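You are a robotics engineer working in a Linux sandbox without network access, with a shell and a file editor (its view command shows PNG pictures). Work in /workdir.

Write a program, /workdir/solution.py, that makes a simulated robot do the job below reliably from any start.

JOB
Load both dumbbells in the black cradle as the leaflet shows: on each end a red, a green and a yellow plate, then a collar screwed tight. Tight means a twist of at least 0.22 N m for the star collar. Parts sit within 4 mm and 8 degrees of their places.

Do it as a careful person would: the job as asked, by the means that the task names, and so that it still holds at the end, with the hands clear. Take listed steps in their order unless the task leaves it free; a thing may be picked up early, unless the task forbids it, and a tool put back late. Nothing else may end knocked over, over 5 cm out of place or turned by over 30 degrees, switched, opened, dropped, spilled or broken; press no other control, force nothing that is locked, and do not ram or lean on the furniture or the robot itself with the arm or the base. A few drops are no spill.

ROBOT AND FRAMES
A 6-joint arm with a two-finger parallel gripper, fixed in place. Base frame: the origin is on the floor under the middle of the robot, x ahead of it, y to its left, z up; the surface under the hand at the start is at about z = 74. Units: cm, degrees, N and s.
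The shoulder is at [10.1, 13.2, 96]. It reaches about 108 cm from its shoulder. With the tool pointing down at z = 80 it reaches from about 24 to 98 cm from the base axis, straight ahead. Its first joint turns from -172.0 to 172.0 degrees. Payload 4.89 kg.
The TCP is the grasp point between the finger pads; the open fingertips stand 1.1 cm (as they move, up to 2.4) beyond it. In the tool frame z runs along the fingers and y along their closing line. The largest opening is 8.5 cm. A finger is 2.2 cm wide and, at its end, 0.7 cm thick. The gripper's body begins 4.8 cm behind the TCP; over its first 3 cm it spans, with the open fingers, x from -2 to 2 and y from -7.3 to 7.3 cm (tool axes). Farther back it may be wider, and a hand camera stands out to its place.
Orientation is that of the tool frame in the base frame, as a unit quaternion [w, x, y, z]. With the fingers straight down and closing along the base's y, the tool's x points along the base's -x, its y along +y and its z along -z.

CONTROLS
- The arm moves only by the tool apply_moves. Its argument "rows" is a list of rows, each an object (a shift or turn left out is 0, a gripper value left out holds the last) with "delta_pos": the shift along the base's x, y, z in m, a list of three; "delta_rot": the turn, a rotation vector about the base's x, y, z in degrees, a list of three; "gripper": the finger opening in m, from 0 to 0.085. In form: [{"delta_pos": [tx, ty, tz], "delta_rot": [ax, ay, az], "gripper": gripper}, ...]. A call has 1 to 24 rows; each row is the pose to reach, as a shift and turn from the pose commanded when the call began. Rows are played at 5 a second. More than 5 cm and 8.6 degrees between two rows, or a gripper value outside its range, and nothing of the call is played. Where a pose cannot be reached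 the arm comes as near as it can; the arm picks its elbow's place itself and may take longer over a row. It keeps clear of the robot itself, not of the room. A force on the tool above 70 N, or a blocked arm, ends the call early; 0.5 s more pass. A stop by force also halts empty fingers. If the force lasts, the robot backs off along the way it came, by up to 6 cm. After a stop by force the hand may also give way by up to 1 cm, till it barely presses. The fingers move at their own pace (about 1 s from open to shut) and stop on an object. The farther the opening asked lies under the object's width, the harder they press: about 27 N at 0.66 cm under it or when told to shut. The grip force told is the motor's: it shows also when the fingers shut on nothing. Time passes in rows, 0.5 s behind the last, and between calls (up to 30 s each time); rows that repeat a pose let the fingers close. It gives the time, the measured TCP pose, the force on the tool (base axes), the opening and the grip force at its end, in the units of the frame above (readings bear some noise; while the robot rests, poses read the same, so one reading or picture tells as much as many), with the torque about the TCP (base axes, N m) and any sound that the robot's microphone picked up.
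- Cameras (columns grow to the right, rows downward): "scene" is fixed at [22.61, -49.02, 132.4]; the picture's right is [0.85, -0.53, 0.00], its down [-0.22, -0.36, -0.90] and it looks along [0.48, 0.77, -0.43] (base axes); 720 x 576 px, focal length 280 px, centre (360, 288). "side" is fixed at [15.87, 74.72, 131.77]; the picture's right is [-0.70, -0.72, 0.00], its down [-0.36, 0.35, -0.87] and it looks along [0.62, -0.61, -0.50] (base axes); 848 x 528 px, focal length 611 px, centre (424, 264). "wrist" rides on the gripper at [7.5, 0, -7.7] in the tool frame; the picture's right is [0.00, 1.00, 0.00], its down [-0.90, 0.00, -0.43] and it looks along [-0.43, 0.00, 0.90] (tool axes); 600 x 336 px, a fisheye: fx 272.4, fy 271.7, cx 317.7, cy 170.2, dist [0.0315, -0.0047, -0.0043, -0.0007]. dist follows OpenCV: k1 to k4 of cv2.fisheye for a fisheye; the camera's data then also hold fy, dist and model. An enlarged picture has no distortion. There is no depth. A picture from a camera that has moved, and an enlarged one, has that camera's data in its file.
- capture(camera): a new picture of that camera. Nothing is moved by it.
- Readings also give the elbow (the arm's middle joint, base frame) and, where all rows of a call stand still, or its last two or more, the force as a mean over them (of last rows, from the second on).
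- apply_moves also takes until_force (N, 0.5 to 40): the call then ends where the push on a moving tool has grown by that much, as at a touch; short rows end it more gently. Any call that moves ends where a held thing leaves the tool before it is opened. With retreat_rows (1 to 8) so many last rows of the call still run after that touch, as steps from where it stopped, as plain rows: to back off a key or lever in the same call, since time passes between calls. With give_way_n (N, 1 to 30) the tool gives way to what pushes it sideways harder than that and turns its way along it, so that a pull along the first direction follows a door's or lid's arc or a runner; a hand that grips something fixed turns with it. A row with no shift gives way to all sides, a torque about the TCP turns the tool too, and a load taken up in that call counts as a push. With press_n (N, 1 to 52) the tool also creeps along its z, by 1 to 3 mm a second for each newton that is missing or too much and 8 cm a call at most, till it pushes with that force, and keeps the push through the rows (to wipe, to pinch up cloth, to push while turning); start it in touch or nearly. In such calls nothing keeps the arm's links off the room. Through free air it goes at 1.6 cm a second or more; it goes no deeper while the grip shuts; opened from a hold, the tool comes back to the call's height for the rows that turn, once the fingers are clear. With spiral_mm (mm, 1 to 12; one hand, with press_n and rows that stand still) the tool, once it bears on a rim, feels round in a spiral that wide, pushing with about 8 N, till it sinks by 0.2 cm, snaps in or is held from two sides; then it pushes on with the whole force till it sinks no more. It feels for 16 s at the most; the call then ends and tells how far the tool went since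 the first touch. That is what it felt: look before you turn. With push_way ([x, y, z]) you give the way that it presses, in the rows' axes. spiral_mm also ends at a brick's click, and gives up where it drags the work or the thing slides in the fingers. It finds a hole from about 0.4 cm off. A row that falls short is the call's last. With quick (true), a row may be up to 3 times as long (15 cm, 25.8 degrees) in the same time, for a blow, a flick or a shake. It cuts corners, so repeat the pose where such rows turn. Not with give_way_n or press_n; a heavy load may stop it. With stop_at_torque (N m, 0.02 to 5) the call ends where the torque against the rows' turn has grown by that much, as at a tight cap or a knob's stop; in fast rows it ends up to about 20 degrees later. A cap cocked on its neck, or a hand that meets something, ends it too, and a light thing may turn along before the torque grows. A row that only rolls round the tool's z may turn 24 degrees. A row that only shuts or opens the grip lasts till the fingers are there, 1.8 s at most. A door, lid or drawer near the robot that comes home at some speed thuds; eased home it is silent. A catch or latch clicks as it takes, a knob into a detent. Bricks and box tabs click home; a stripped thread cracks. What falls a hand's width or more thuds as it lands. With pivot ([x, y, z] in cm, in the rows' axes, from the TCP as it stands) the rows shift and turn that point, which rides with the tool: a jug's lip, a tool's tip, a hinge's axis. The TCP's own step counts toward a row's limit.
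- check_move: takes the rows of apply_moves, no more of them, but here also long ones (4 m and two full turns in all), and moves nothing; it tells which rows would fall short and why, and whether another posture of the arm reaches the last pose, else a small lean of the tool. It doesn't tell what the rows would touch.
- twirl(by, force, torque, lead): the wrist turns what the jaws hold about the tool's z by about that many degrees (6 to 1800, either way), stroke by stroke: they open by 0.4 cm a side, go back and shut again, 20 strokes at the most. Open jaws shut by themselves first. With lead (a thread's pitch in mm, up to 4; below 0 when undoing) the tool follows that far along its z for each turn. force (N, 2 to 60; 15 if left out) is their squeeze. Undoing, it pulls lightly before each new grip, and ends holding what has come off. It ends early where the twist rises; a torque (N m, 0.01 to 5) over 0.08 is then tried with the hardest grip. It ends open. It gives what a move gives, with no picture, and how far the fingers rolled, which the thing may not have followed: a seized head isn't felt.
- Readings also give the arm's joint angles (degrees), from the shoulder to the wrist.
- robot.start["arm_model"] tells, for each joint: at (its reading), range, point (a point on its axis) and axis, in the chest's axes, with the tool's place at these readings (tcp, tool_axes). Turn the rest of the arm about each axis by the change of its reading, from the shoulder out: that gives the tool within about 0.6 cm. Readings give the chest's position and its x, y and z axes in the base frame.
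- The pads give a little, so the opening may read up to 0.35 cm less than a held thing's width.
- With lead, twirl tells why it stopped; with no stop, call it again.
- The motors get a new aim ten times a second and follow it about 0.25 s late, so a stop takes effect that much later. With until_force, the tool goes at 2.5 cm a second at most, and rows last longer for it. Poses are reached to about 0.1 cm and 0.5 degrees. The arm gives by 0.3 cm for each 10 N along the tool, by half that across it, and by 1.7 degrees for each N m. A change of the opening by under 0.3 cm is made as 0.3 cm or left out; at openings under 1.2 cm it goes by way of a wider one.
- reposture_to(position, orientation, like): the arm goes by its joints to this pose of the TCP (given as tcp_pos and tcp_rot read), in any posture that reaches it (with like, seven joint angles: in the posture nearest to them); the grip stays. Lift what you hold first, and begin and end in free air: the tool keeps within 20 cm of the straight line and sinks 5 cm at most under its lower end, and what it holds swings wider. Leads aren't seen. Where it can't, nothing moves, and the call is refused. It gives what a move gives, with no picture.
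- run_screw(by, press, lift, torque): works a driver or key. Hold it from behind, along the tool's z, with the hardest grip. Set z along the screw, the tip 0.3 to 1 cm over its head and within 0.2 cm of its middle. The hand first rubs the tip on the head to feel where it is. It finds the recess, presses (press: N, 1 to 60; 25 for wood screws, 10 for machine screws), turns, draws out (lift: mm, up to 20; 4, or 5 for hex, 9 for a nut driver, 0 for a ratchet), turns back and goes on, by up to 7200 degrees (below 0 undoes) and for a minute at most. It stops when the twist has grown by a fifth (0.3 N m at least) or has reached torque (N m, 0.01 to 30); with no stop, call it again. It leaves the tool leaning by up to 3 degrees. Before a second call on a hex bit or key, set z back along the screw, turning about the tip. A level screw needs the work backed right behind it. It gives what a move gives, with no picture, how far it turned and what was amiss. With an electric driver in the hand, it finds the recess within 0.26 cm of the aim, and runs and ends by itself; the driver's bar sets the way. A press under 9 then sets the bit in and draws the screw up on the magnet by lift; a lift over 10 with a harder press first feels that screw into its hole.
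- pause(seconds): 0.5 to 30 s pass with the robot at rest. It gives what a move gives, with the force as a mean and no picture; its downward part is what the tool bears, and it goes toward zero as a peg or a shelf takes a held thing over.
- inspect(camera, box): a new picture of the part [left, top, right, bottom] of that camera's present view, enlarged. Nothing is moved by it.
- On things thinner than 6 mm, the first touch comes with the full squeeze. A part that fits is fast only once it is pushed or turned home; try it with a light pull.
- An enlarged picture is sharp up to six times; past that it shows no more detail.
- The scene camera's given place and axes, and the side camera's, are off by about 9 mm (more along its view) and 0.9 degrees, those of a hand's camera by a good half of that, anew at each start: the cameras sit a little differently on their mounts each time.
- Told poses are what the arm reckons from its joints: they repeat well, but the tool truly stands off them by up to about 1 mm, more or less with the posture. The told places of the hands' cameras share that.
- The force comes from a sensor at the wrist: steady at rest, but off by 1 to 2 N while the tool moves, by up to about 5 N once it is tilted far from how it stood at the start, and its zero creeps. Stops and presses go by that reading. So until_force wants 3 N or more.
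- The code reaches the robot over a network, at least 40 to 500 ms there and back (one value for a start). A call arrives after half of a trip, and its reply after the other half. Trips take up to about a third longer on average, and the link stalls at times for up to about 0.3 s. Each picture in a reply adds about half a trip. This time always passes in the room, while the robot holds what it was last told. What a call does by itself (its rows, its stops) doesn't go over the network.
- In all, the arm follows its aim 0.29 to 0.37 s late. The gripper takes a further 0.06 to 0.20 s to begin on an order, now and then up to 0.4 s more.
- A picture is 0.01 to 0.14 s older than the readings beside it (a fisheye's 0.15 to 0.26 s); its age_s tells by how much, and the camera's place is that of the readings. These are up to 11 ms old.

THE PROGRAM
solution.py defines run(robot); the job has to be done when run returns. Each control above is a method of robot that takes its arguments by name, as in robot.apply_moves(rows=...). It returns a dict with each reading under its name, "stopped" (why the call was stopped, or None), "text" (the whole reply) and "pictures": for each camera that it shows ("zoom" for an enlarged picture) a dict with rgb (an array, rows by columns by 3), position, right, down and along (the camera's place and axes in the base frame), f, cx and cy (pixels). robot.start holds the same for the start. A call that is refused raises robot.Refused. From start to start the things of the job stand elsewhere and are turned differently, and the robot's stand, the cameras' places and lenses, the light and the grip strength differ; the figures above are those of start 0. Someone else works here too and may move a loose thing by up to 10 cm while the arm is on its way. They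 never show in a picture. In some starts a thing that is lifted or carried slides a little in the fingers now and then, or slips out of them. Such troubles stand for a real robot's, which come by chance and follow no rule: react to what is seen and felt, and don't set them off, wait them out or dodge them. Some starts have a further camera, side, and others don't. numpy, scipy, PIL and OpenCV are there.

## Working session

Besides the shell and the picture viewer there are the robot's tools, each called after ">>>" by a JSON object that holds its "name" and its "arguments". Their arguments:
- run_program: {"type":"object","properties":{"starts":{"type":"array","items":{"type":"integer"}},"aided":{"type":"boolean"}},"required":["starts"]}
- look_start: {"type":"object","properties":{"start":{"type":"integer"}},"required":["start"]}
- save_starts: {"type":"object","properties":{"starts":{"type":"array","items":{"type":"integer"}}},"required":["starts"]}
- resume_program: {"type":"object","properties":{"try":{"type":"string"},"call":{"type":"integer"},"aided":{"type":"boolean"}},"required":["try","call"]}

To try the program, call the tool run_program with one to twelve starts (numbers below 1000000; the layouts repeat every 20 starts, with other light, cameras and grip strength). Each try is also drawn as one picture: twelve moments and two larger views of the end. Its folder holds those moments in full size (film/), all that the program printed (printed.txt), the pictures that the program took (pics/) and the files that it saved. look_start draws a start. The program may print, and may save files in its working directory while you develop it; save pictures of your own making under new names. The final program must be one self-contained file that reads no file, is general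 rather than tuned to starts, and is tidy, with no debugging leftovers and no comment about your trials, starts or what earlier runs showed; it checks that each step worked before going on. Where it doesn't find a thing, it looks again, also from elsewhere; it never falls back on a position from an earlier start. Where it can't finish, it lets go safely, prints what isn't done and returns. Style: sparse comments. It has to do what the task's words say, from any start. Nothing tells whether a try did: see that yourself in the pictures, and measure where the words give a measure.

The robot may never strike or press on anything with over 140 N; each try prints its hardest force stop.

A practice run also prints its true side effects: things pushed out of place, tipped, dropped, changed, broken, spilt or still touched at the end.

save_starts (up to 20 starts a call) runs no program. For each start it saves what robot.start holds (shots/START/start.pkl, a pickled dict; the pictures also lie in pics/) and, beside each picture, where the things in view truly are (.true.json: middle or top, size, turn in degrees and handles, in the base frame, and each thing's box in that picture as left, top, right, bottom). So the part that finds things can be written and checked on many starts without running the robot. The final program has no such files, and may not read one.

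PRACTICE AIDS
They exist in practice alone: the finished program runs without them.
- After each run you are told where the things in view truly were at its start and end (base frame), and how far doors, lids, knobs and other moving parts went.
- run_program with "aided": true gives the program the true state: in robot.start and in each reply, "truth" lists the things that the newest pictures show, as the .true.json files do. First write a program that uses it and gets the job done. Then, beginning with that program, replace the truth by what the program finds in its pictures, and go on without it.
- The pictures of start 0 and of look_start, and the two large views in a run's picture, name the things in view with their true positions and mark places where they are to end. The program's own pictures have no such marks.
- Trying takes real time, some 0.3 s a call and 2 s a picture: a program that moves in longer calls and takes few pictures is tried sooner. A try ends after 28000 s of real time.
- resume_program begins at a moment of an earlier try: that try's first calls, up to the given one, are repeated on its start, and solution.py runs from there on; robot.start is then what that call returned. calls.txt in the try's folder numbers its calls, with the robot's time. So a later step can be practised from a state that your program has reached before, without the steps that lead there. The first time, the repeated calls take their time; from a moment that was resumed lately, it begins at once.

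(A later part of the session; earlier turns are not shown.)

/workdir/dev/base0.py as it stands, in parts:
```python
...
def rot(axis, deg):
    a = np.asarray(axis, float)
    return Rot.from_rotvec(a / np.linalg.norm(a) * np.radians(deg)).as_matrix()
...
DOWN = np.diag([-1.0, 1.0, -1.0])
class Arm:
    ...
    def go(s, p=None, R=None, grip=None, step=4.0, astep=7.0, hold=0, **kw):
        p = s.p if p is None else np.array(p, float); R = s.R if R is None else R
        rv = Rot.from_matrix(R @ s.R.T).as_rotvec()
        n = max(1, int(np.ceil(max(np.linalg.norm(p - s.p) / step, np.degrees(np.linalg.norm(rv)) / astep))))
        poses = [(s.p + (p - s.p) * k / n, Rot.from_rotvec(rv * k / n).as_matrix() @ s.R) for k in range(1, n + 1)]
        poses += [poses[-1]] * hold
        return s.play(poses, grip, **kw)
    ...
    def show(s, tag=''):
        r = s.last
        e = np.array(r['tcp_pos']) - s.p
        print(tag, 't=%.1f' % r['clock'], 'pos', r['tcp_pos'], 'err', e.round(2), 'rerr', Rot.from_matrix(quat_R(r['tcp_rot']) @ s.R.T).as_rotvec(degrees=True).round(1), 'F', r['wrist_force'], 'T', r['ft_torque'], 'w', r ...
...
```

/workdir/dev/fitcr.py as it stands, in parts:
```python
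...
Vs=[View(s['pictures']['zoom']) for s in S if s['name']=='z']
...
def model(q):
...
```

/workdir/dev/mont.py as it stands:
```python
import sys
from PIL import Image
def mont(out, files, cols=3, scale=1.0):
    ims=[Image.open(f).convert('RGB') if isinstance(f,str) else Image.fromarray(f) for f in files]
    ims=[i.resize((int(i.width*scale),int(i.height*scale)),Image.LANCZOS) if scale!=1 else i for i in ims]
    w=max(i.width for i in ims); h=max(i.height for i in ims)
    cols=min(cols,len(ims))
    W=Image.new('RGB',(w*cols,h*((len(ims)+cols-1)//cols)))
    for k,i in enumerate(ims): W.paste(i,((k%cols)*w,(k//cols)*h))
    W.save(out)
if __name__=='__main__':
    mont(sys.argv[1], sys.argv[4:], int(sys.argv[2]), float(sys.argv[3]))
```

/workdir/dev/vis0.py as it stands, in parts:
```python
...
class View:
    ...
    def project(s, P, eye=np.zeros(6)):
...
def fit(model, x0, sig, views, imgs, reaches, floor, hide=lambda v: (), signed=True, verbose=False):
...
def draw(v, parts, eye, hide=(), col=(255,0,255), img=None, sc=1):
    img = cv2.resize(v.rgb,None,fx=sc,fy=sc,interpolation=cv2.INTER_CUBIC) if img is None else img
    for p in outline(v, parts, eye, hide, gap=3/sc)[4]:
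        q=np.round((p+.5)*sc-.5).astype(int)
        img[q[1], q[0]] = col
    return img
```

View /workdir/pics/m.png

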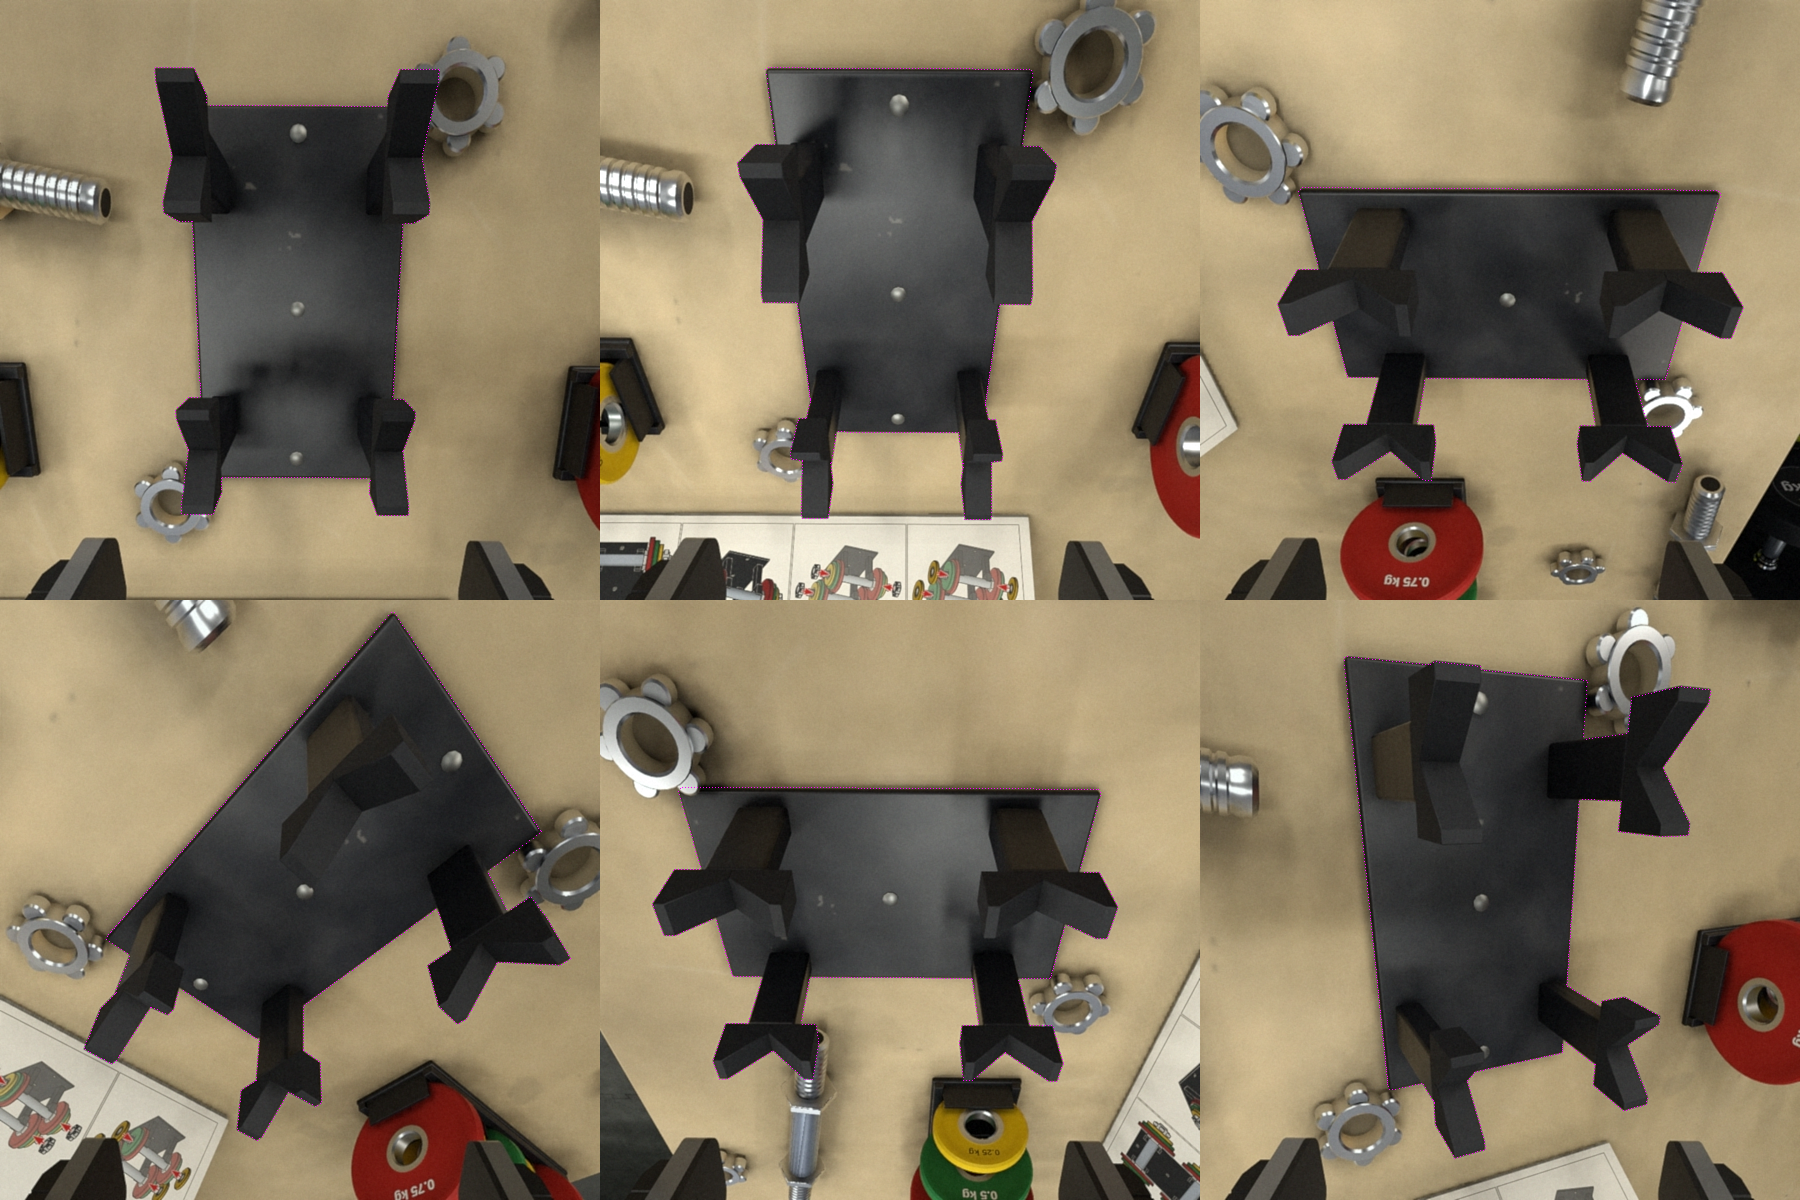

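```bash
cd /workdir/dev; cat > fitcr2.py <<'E'
exec(open('fitcr.py').read().split("x0=[")[0])
S3=pickle.load(open('../runs/003_start0/shots.pkl','rb'))
ex=[View(s['pictures']['zoom']) for s in S3 if s['name'] in('topz','leaf2','cradle2','bar')]+[View(s['pictures']['zoom']) for s in S if s['name']=='finger'][:1]+[View(s['pictures']['zoom']) for s in S if s['name']=='rack'][2:3]+[View(s['pictures']['zoom']) for s in S if s['name']=='bar'][:2]
Vs+=ex*2
imgs=[(v.rgb.astype(np.float32).mean(2)/255) for v in Vs]
x=np.load('cr.npy'); x[4:17]*=0.94; x[19]=-.4
sig=np.array([1,1,0,1]+[1]*13+[1]*6,float)*3
x,sc=fit(model,x,sig,Vs,imgs,[15,10,6,6,4,3,3,2],.1,verbose=True)
print(dict(zip(names,x.round(2).tolist())),x[17:])
sig[2]=3
x,sc=fit(model,x,sig,Vs,imgs,[4,3,3,2],.1,verbose=True)
print(dict(zip(names,x.round(2).tolist())),x[17:])
np.save('cr2.npy',x)
mont('../pics/m.png',[draw(v,*model(x)) for v in ex[:6]],3,1)
E
python3 fitcr2.py
```

```text
15 7334 inl 0.83 med 0.33
10 7440 inl 0.92 med 0.29
6 7447 inl 0.92 med 0.29
6 7450 inl 0.92 med 0.29
4 7449 inl 0.92 med 0.28
3 7451 inl 0.93 med 0.28
3 7453 inl 0.93 med 0.28
2 7455 inl 0.93 med 0.27
{'x': 79.02, 'y': 7.06, 'z': 74.0, 'yaw': -0.04, 'Lx': 22.83, 'Ly': 12.83, 'th': 0.63, 'px': 6.97, 'py': 4.88, 'sx': 2.69, 'sy': 1.48, 'h1': 7.81, 'bx': 2.67, 'by': 1.56, 'h2': 10.76, 'h3': 8.54, 'bi': 2.22} [ 0.181 -0.411 -1.605 -0.381 -0.161 -0.47 ]
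4 7454 inl 0.94 med 0.17
3 7447 inl 0.94 med 0.16
3 7454 inl 0.94 med 0.16
2 7453 inl 0.94 med 0.16
{'x': 79.02, 'y': 7.06, 'z': 74.21, 'yaw': -0.02, 'Lx': 22.92, 'Ly': 12.92, 'th': 0.38, 'px': 6.99, 'py': 4.89, 'sx': 2.69, 'sy': 1.47, 'h1': 7.63, 'bx': 2.68, 'by': 1.56, 'h2': 10.59, 'h3': 8.36, 'bi': 2.21} [ 0.189 -0.35  -1.697 -0.32  -0.172 -0.498]
```

```bash
cd /workdir/dev; cat > fitp.py <<'E'
exec(open('fitcr.py').read().split("x0=[")[0])
cr=np.load('cr2.npy'); eye=cr[17:]
def lathe(prof,n=32):
    a=np.arange(n)*2*np.pi/n
    return np.array([[r*np.cos(t),h,r*np.sin(t)] for h,r in prof for t in a])
def barm(q):
    x,y,z,yaw,L,rt,rh,f0,f1,rf,ch,roll=q
    parts=[lathe([(-L,rt-ch),(-L+ch,rt),(L-ch,rt),(L,rt-ch)]),lathe([(-f0,rh),(f0,rh)])]
    for s in(-1,1): parts.append(lathe([(s*f0,rf),(s*f1,rf)],6))
    R=Rot.from_euler('z',yaw,degrees=True).as_matrix()
    return [p@R.T+[x,y,z] for p in parts],eye
B=[View(s['pictures']['zoom']) for s in S if s['name']=='bar']
def feat(v):
    f=cv2.GaussianBlur(v.rgb.astype(np.float32),(0,0),.8)+8
    l=np.log(f); return np.dstack([l.mean(2)*.5,(l[...,0]-l[...,2])*1.5])
out=[]
for vs,x0 in((B[:2],[70.7,-17.1,76.1,-9]),(B[2:],[60.5,36.4,76.1,7])):
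    x=x0+[13.1,1.25,1.5,6,6.7,2.42,.2,0]
    x,sc=fit(barm,x,[1,1,0,3,1,.2,.2,.5,.5,0,0.1,0],vs,[feat(v) for v in vs],[6,4,3,3,2],.1)
    print(x,sc)
    out+=[draw(v,*barm(x),sc=1.5) for v in vs]
mont('../pics/m.png',out,2,1)
def colm(q):
    x,y,z,yaw,rh,H,rk,dk,h0,h1=q
    sw=lambda p:p[:,[0,2,1]]
    parts=[sw(lathe([(0,rh),(H,rh)]))]+[sw(lathe([(h0,rk),(h1,rk)],16))+[dk*np.cos(t),dk*np.sin(t),0] for t in np.arange(6)*np.pi/3]
    R=Rot.from_euler('z',yaw,degrees=True).as_matrix()
    return [p@R.T+[x,y,z] for p in parts],eye
S3=pickle.load(open('../runs/003_start0/shots.pkl','rb'))
vs=[View(s['pictures']['zoom']) for s in S3 if s['name'] in('collar','topz')]+[Vs[i] for i in (1,7,8,11)]
x,sc=fit(colm,[67.2,16,74,65,2,1.8,.6,2.3,0.1,1.7],[1,1,0,5,.2,0,.2,.2,.2,.2],vs,[feat(v) for v in vs],[6,4,3,3,2],.1)
print(x,sc)
out=[]
for v in vs:
    c=np.clip(v.project([67.2,16,75],eye),150,450).astype(int)*2
    out.append(draw(v,*colm(x),sc=2)[c[1]-300:c[1]+300,c[0]-300:c[0]+300])
mont('../pics/m2.png',out,3,1)
E
python3 fitp.py
```

```text
[ 70.743 -16.971  76.1   -10.536  13.19    0.856   1.422   6.056   6.765   2.42    0.187   0.   ] 0.68415165
[60.596 36.481 76.1    5.51  13.136  0.965  1.36   6.231  6.753  2.42   0.185  0.   ] 0.7493428
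[67.244 16.082 74.    64.961  2.085  1.8    0.571  2.208  0.103  1.577] 0.69144183
```

View /workdir/pics/m.png

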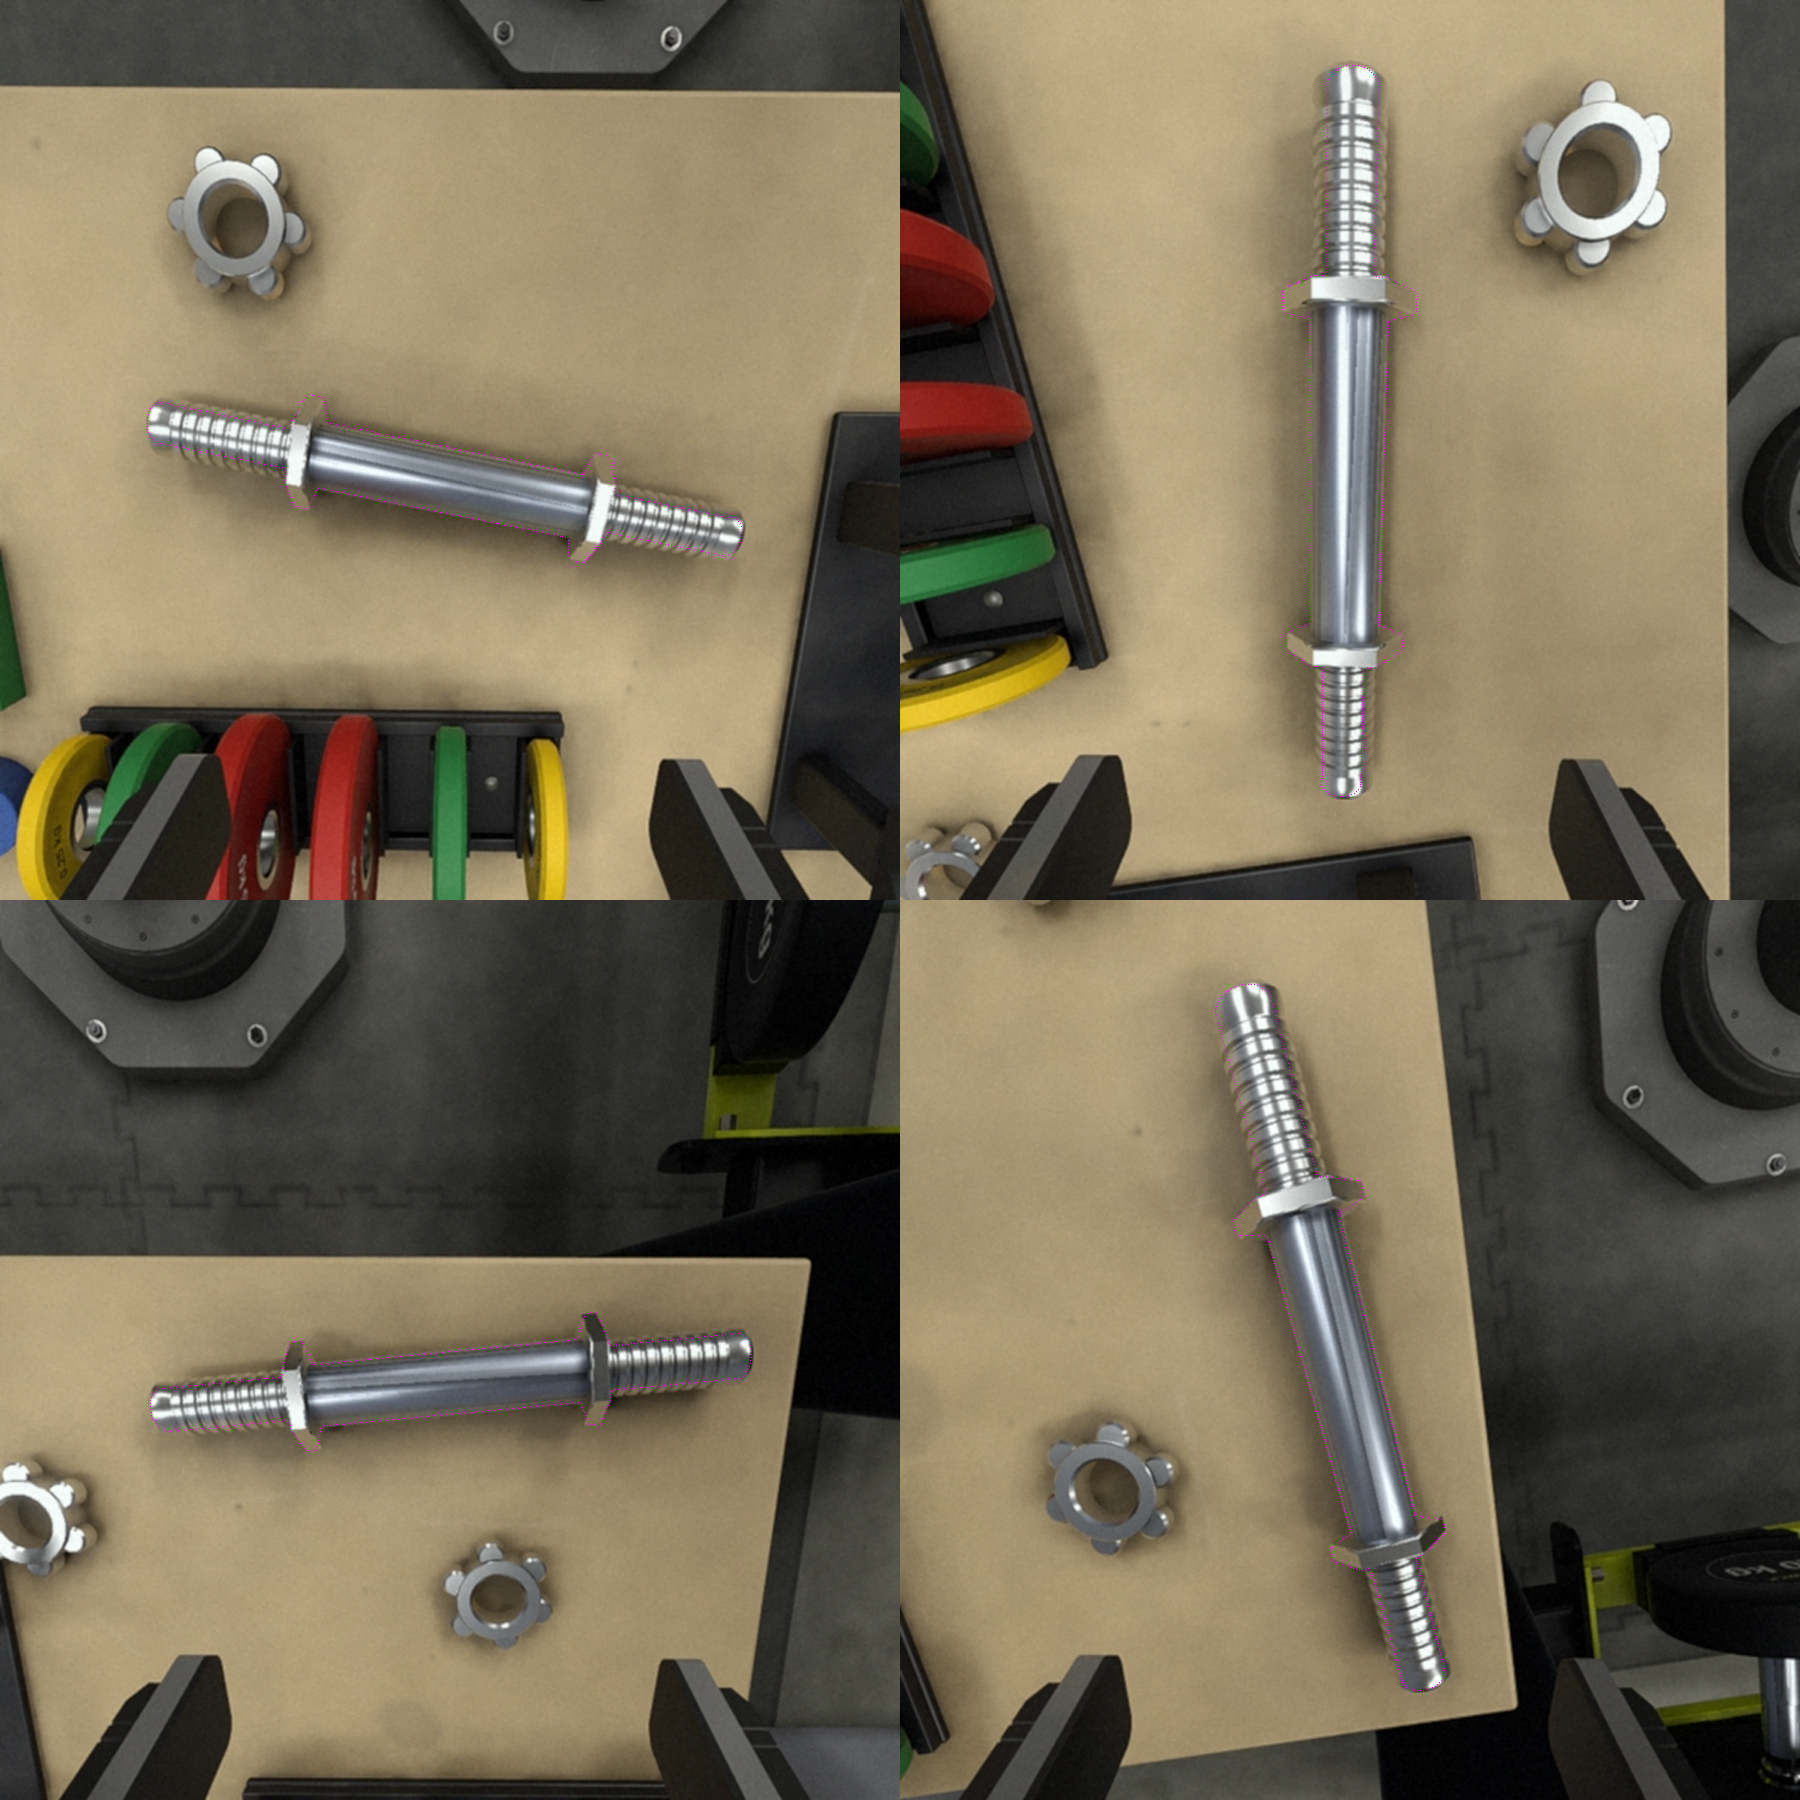

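View /workdir/pics/m2.png

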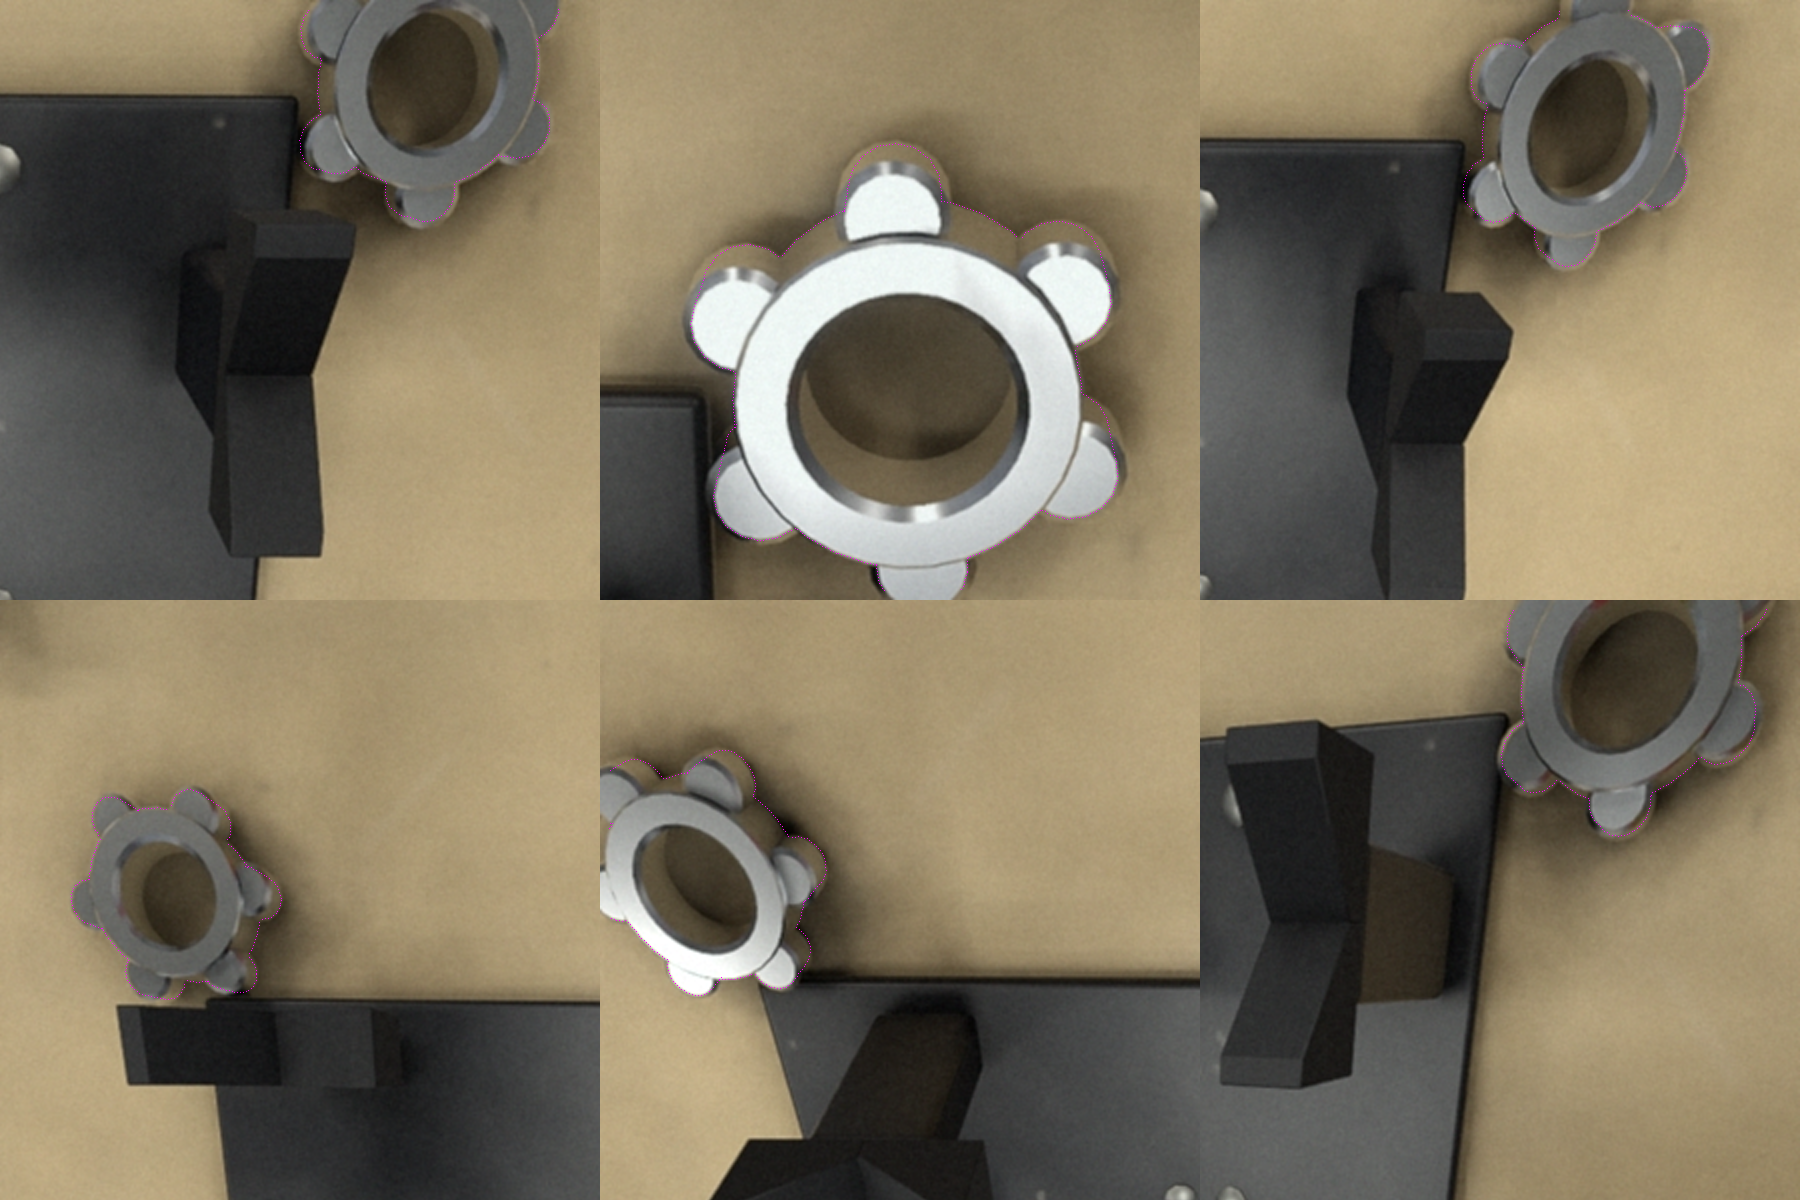

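```bash
cd /workdir/dev; cat > kin0.py <<'E'
from base0 import *
class Kin:
    def __init__(s, start):
        m = start['arm_model']; k = [i for i, a in enumerate(m['axis']) if np.any(a)]
        s.k = k
        C = np.array(start['chest axes'], float).T; o = np.array(start['chest position'], float)
        s.at = np.array(m['at'])[k]; s.lim = np.array(m['range'])[k]
        s.pt = np.array(m['point'])[k] @ C.T + o; s.ax = np.array(m['axis'])[k] @ C.T
        s.ax /= np.linalg.norm(s.ax, axis=1)[:, None]
        s.tcp = C @ m['tcp'] + o; s.R = C @ np.array(m['tool_axes']).T
    def fk(s, q):
        Rs = Rot.from_rotvec(s.ax * np.radians(q - s.at)[:, None]).as_matrix()
        R, t = np.eye(3), np.zeros(3); pts, axs = [], []
        for r, p, a in zip(Rs, s.pt, s.ax):
            pts.append(R @ p + t); axs.append(R @ a)
            t = t + R @ (p - r @ p); R = R @ r
        return R @ s.tcp + t, R @ s.R, np.array(pts), np.array(axs)
    def ik(s, p, R, q):
        q = np.array(q, float)
        for _ in range(60):
            p1, R1, pts, axs = s.fk(q)
            e = np.r_[p - p1, 30 * Rot.from_matrix(R @ R1.T).as_rotvec()]
            if np.linalg.norm(e) < 0.02: return q
            J = np.r_[np.cross(axs, p1 - pts).T, 30 * axs.T]
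            d = np.degrees(np.linalg.solve(J.T @ J + 0.5 * np.eye(6), J.T @ e))
            q = np.clip(q + d * min(1, 20 / abs(d).max()), s.lim[:, 0], s.lim[:, 1])
        return None
E
cat > reach.py <<'E'
from kin0 import *
st=pickle.load(open('../shots/0/start.pkl','rb')); K=Kin(st)
for cx,cy in ((84,7),(69,-8)):
  for bx in (7,-7):
    for sgn in (1,-1):
      print('cradle',cx,cy,'bar',bx,'end',sgn)
      for al in (90,60,45,30):
        row=[]
        for cam in (1,-1):
          s=''
          for phi in range(-60,121,15):
            # phi>0: hand leans toward robot
            R0=rot(Z,-90*sgn*cam)@DOWN
            R=rot(Y,-phi)@rot(X,-sgn*(90-al))@R0
            p=np.array([cx+bx,cy+sgn*13.5,84.7])
            q=K.at.copy()
            q=K.ik(p-[10,0,-5],R0,q)
            if q is not None:
              for f in (.33,.66,1):
                if q is not None: q=K.ik(p-np.array([10,0,-5])*(1-f),rot(Y,-phi*f)@rot(X,-sgn*(90-al)*f)@R0,q)
            s+='  . ' if q is None else '%3d '%q[2]
          row.append(s)
        print('  al',al,'|'.join(row))
print('        '+''.join('%3d '%p for p in range(-60,121,15)))
E
python3 reach.py
```

```text
cradle 84 7 bar 7 end 1
  al 90   .   .   .   .  37  58  72  80  82  79  71  57  35 |  .   .   .   .  37  58  72  80  82  79  71  57  35 
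  al 60   .   .   .   .  16  45  59  66  67  62  51  29   . |  .   .   .   .  16  45  59  66  67  62  50  29   . 
  al 45   .   .   .   .   .  34  48  56  56  47  27   .   . |  .   .   .   .   .  34  48  55  56  47  27   .   . 
  al 30   .   .   .   .   .  11  33  42  44  33   .   .   . |  .   .   .   .   .  11  33  42  44  33   .   .   . 
cradle 84 7 bar 7 end -1
  al 90   .   .   .   .  45  65  78  86  89  86  78  65  45 |  .   .   .   .  45  65  78  86  89  86  78  65  45 
  al 60   .   .   .   .  38  58  72  80  82  77  65  47  20 |  .   .   .   .  38  58  72  80  82  77  65  47  20 
  al 45   .   .   .   .  32  52  64  73  75  70  50  17   . |  .   .   .   .  32  52  64  73  75  70  50  17   . 
  al 30   .   .   .   .  18  39  52  60  65   .  29   .   . |  .   .   .   .  18  39  52  60  65  68  29   .  58 
cradle 84 7 bar -7 end 1
  al 90   .   .  37  60  76  90 100 106 108 105  97  86   . |  .   .  37  60  76  90 100 106 108 105  97  86   . 
  al 60   .   .  26  50  67  80  89  94  95  90  81  68  53 |  .   .  26  50  67  80  89  94  95  90  81  68  52 
  al 45   .   .  22  46  61  73  81  86  86  80  67  51  32 |  .   .  22  46  61  73  81  86  86  80  67  51  32 
  al 30   .   .  20  40  53  64  71  77  79   .   .   .   . |  .   .  20  40  53  64  71  77  79   .   .   .   . 
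cradle 84 7 bar -7 end -1
  al 90   .  13  46  66  82  95 106 112 114 112 104   .   . |  .  13  46  66  82  95 106 112 114 112 104   .   . 
  al 60   .  12  44  62  77  90 100 107 109 105  93   .   . |  .  12  44  62  77  90 100 107 109 105  93   .   . 
  al 45   .  21  44  60  73  84  94 100 104 102  83   .   . |  .  21  44  60  73  84  94 100 104 102  83   .   . 
  al 30   .  29  45  57  67  76  83  89   .   .   .  83  83 |  .  29  45  57  67  76  83  89  92  91  77  83  83 
cradle 69 -8 bar 7 end 1
  al 90   .  21  50  69  84  97 107 114 116 113 106   .   . |  .  21  50  69  84  97 107 114 116 113 106   .   . 
  al 60   .  27  51  68  81  93 101 106 106 103  96  85   . |  .  27  51  68  81  93 101 106 106 103  96  85   . 
  al 45   .  34  53  67  79  89  95  99  98  93  85  75  62 |  .  34  53  67  79  89  95  99  98  93  85  75  62 
  al 30  25  42  55  66  76  84  89  91  89  83  72  59  46 | 25  42  55  66  76  84  89  91  89  83  72  59  46 
cradle 69 -8 bar 7 end -1
  al 90   .   .  41  62  78  91 101 108 110 107  98  86   . |  .   .  41  62  78  91 101 108 110 107  98  86   . 
  al 60   .   .  25  50  66  80  90  98 102  99  81   .   . |  .   .  25  50  66  80  90  98 102  99  81   .   . 
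  al 45   .   .  18  43  58  71  80  88  92   .  68  89   . |  .   .  18  43  58  71  80  88  92  95  76  89   . 
  al 30   .   .  11  34  48  58  65   .   .   .   .   .  60 |  .   .  11  34  48  58  65  70  72  70  60  46  31 
cradle 69 -8 bar -7 end 1
  al 90  57  71  85  98 110 122 131 137 138 135   .   .   . | 57  71  85  98 110 122 131 137 138 135   .   .   . 
  al 60  60  72  85  96 107 117 124 128 128 124 117   .   . | 60  72  85  96 107 117 124 128 128 124 117   .   . 
  al 45  65  75  86  96 105 113 119 122 121 116 108   .   . | 65  75  86  96 105 113 119 122 121 116 108   .   . 
  al 30  71  79  87  94 102 108 113 115 114 108  97   .   . | 71  79  87  94 102 108 113 115 114 108  97   .   . 
cradle 69 -8 bar -7 end -1
  al 90  50  65  79  92 104 115 124 130 132 128   .   .   . | 50  65  79  92 104 115 124 130 132 128   .   .   . 
  al 60  41  56  69  81  93 103 111 118 123 125   .   .   . | 41  56  69  81  93 103 111 118 123 125   . 120   . 
  al 45  42  54  66  76  86  94 101   .   .   .   .   .   . | 42  54  66  76  86  94 101 107 110 108  98  85  75 
  al 30  46  54  63  71  78  84   .   .   .   .   .   .   . | 46  54  63  71  78  84  89  92  93  91  86  79  72 
        -60 -45 -30 -15   0  15  30  45  60  75  90 105 120 
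```

```bash
cd /workdir/dev && cat > ex3.py <<'E'
def truth(a, near, rad=4):
    r = a.robot.capture(camera='side')
    for t in r['truth']:
        if np.linalg.norm(np.array(t['centre'])-near) < rad: print('   T', t['name'], t['centre'], t['yaw'], t['tilt'], t['size'])
def snap(a, p, half=60, cam='side'):
    c = a.robot.start['pictures'][cam]
    d = np.array(p)-c['position']; u = d@c['right']/(d@c['along'])*c['f']+c['cx']; v = d@c['down']/(d@c['along'])*c['f']+c['cy']
    return a.robot.inspect(camera=cam, box=[int(u-half*1.5),int(v-half),int(u+half*1.5),int(v+half)])
ZB=84.7
def run(robot):
    a = Arm(robot)
    for (x,y,yaw),bx in (((70.7,-17.1,-10.5),86),((60.5,36.4,5.5),72)):
        R = rot(Z,yaw+90)@DOWN
        a.go([x,y,100],R,grip=6); a.go([x,y,76.9],hold=1); a.show('at bar')
        a.go(grip=0,hold=3); a.show('gripped')
        a.go([x,y,92],hold=2); a.show('lifted')
        a.go([bx,7,92],rot(Z,90)@DOWN,hold=2); a.show('over')
        a.go([bx,7,86.5],hold=2); a.show('near')
        for k in range(5):
            a.go(a.p-[0,0,.3],hold=2); a.show('down')
            if a.last['wrist_force'][2]>1: break
        a.go(grip=6,hold=3); a.show('open')
        a.go([bx,7,100]); truth(a,[bx,7,ZB])
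    snap(a,[79,7,83])
    plates={'r':([26.5,44.1],[-21.3,-25.7],80.35,5.75,1.4,2.8,7.45),'g':([35.3,48.5],[-16.9,-30.1],79.55,4.95,1.3,1.9,11.0),'y':([30.9,39.7],[-12.5,-34.5],78.55,3.95,1.1,1.8,11.8)}
    for col in 'rgy':
        L,Rr,zc,rad,th,rt,rel=plates[col]
        for i,bx in enumerate((86,72)):
          for sgn,ys in ((1,L),(-1,Rr)):
            y=ys[i]; R=rot(Y,-12)@DOWN
            off=np.array([0,0,rt+1.5])-R@[0,0,0.9]
            c=np.array([86.5,y,zc])
            a.go(c+off+[-2,0,14],R,grip=3.0); a.go(c+off+[0,0,5]); a.go(c+off,step=2,hold=1); a.show(col+' at plate')
            a.go(grip=0,hold=3); a.show('gripped')
            a.go(a.p+[0,0,13],hold=2); a.show('lifted')
            t=np.array([bx,7+sgn*15,ZB])
            a.go(t+off+[0,0,8]); a.go(t+off,hold=2); a.show('before')
            if i==0 and sgn==1: snap(a,t,50); robot.inspect(camera='wrist', box=[170,60,466,300])
            for d in (13.6,13.0,12.3,rel) if i==0 else (rel,):
                a.go(np.array([bx,7+sgn*d,ZB])+off,step=.5,hold=2,until_force=8); a.show('in %.1f'%d)
            if i==0 and sgn==1: snap(a,t,50)
            a.go(grip=th+.7,hold=3); a.show('open')
            a.go(a.p+[0,0,6],step=2)
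            truth(a,[bx,7+sgn*9,ZB],4)
            if col!='r':
                R2=rot(X,-sgn*25)@R
                tip=lambda d,h: np.array([bx,7+sgn*d,ZB+h])-R2@[0,0,2.4]
                a.go(tip(14.5,8),R2,grip=0); a.go(tip(14.5,2.0),hold=2); a.show('behind')
                a.go(tip(9,2.0),step=.4,until_force=8); a.show('pushed'); print('  tip',(np.array(a.last['tcp_pos'])+R2@[0,0,2.4]-[bx,7,ZB]).round(2))
                if i==0 and sgn==1: snap(a,t,50)
                a.go(a.p+[0,sgn*1,0]); a.go(a.p+[0,0,8])
                truth(a,[bx,7,ZB],13)
            a.go(a.p+[0,0,4])
    snap(a,[79,7,83])
E
cat base0.py ex3.py > ../solution.py
```

```text
(no output)
```

>>> {"name": "run_program", "arguments": {"starts": [0], "aided": true}}

```text
start 0: the program ran to its end; ended at 436 s after 251 calls; force stops 1, the hardest at 70 N; side effects: none; picture: runs/005_start0/film.png
truly, at the start (base frame, cm): dumbbell bar middle [60.5, 36.4, 76.1], turned -173.0 degrees; large red plate middle [86.5, 44.1, 80.3], turned 0.0 degrees; medium green plate middle [86.5, 48.5, 79.6], turned 0.0 degrees; small yellow plate middle [86.5, 39.7, 78.6], turned 0.0 degrees; large red plate middle [86.5, 26.5, 80.3], turned 0.0 degrees; medium green plate middle [86.5, 35.3, 79.6], turned 0.0 degrees; small yellow plate middle [86.5, 30.9, 78.6], turned 0.0 degrees; dumbbell bar middle [70.7, -17.1, 76.1], turned 81.0 degrees; large red plate middle [86.5, -21.3, 80.3], turned 0.0 degrees; medium green plate middle [86.5, -16.9, 79.6], turned 0.0 degrees; small yellow plate middle [86.5, -12.5, 78.6], turned 0.0 degrees; large red plate middle [86.5, -25.7, 80.3], turned 0.0 degrees; medium green plate middle [86.5, -30.1, 79.6], turned 0.0 degrees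; small yellow plate middle [86.5, -34.5, 78.6], turned 0.0 degrees; star collar middle [92.3, -1.7, 74.9], turned 178.0 degrees; star collar middle [67.2, 16.0, 74.9], turned 65.0 degrees
truly, at the end (base frame, cm): dumbbell bar middle [72.0, 13.7, 84.0], turned -161.0 degrees; large red plate middle [72.9, 25.3, 74.7], turned -105.0 degrees; medium green plate middle [72.2, 23.9, 79.3], turned 88.0 degrees; small yellow plate middle [71.8, 26.4, 78.6], turned 75.0 degrees; large red plate middle [86.0, 14.6, 84.4], turned -180.0 degrees; medium green plate middle [86.0, 18.1, 84.4], turned 11.0 degrees; small yellow plate middle [85.0, 24.4, 76.9], turned -91.0 degrees; dumbbell bar middle [86.0, 7.1, 84.5], turned -180.0 degrees; large red plate middle [86.0, -0.5, 84.4], turned 0.0 degrees; medium green plate middle [86.0, -3.9, 84.4], turned 172.0 degrees; small yellow plate middle [85.9, -7.1, 78.0], turned 1.0 degrees; large red plate middle [72.2, -3.0, 78.8], turned -91.0 degrees; medium green plate middle [72.1, -13.9, 74.6], turned 89.0 degrees; small yellow plate middle [72.1, -5.9, 77.4], turned -96.0 degrees; star collar middle [92.3, -1.7, 74.9], turned 178.0 degrees; star collar middle [67.2, 16.0, 74.9], turned 65.0 degrees
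0.6, 0.7, -3.1] T [-0.1, -0.12, -0.04] w 1.07 gf 26.9 stop None
before t=380.7 pos [72.05, 22.21, 90.24] err [0.24 0.21 1.36] rerr [ 1.  -1.1  0.1] F [0.8, 5.7, 26.8] T [0.18, -0.38, 0.04] w 1.07 gf 26.9 stop None
in 11.8 t=382.5 pos [72.0, 21.56, 89.95] err [0. 0. 0.] rerr [0. 0. 0.] F [-1.0, 7.8, -1.0] T [0.42, -0.05, 0.06] w 1.2 gf 27.1 stop stopped in row 5: the force on the tool changed by as much as was asked; the commanded pose now lies on the row's line, as far along as the tool got
open t=385.2 pos [72.04, 21.7, 89.94] err [ 0.04  0.14 -0.01] rerr [0.6 0.1 0.2] F [-0.6, 0.6, -0.1] T [-0.1, -0.08, -0.01] w 1.81 gf 0.0 stop None
   T dumbbell bar [72.0, 13.7, 84.0] -161.0 54 [4.2, 4.8, 26.2]
behind t=390.8 pos [71.49, 22.26, 88.81] err [-0.01 -0.23 -0.02] rerr [-1.1  0.2 -0.1] F [0.2, 0.0, 0.2] T [0.02, 0.07, 0.01] w 0.0 gf 22.1 stop None
pushed t=394.5 pos [71.48, 16.72, 88.89] err [-0.02 -0.27  0.06] rerr [-1.1  0.2 -0.1] F [-0.2, 0.8, -0.2] T [-0.09, 0.01, -0.02] w 0.0 gf 21.3 stop None
  tip [-0.02  8.73  2.06]
   T dumbbell bar [72.0, 13.7, 84.0] -161.0 54 [4.2, 4.8, 26.2]
y at plate t=407.1 pos [86.31, -34.83, 82.74] err [-0.   -0.33  0.01] rerr [-1.   0.1 -0.1] F [-0.5, 0.7, 0.6] T [-0.12, -0.05, -0.02] w 3.0 gf 0.0 stop None
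gripped t=409.4 pos [86.32, -34.63, 82.75] err [ 0.01 -0.13  0.02] rerr [-0.5  0.2 -0. ] F [-0.8, 5.3, 0.4] T [0.18, -0.07, -0.06] w 1.11 gf 26.7 stop None
lifted t=411.6 pos [86.3, -34.81, 95.77] err [-0.01 -0.31  0.04] rerr [-1.1  0.1 -0.1] F [0.1, 0.6, -2.9] T [-0.09, 0.01, -0.03] w 1.07 gf 26.7 stop None
before t=415.8 pos [71.81, -8.33, 88.91] err [-0.   -0.33  0.03] rerr [-1.1  0.1 -0.1] F [-0.5, 0.7, -2.6] T [-0.14, -0.07, -0.02] w 1.07 gf 27.1 stop None
in 11.8 t=418.6 pos [71.84, -5.1, 88.92] err [ 0.03 -0.3   0.04] rerr [-1.   0.1  0. ] F [-0.4, 0.3, -3.0] T [-0.05, -0.06, -0.02] w 1.07 gf 26.5 stop None
open t=420.5 pos [71.84, -5.1, 88.92] err [ 0.03 -0.3   0.04] rerr [-1.1  0.1 -0.1] F [-0.2, 0.5, -0.7] T [-0.08, -0.06, -0.03] w 1.81 gf 0.1 stop None
behind t=427.6 pos [71.51, -8.73, 88.81] err [ 0.01 -0.24 -0.02] rerr [-1.2  0.2 -0.1] F [-1.2, 0.8, 0.2] T [-0.16, -0.17, -0.09] w 0.0 gf 21.8 stop None
pushed t=431.3 pos [71.51, -3.34, 88.82] err [ 0.01 -0.35 -0.01] rerr [-1.2  0.2 -0.1] F [-1.5, 0.5, -0.1] T [-0.11, -0.23, -0.12] w 0.0 gf 21.6 stop None
  tip [ 0.01 -9.35  1.99]
   T dumbbell bar [72.0, 13.7, 84.0] -161.0 54 [4.2, 4.8, 26.2]
   T large red plate [72.2, -3.0, 78.8] -91.0 49 [11.5, 11.5, 1.4]
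```

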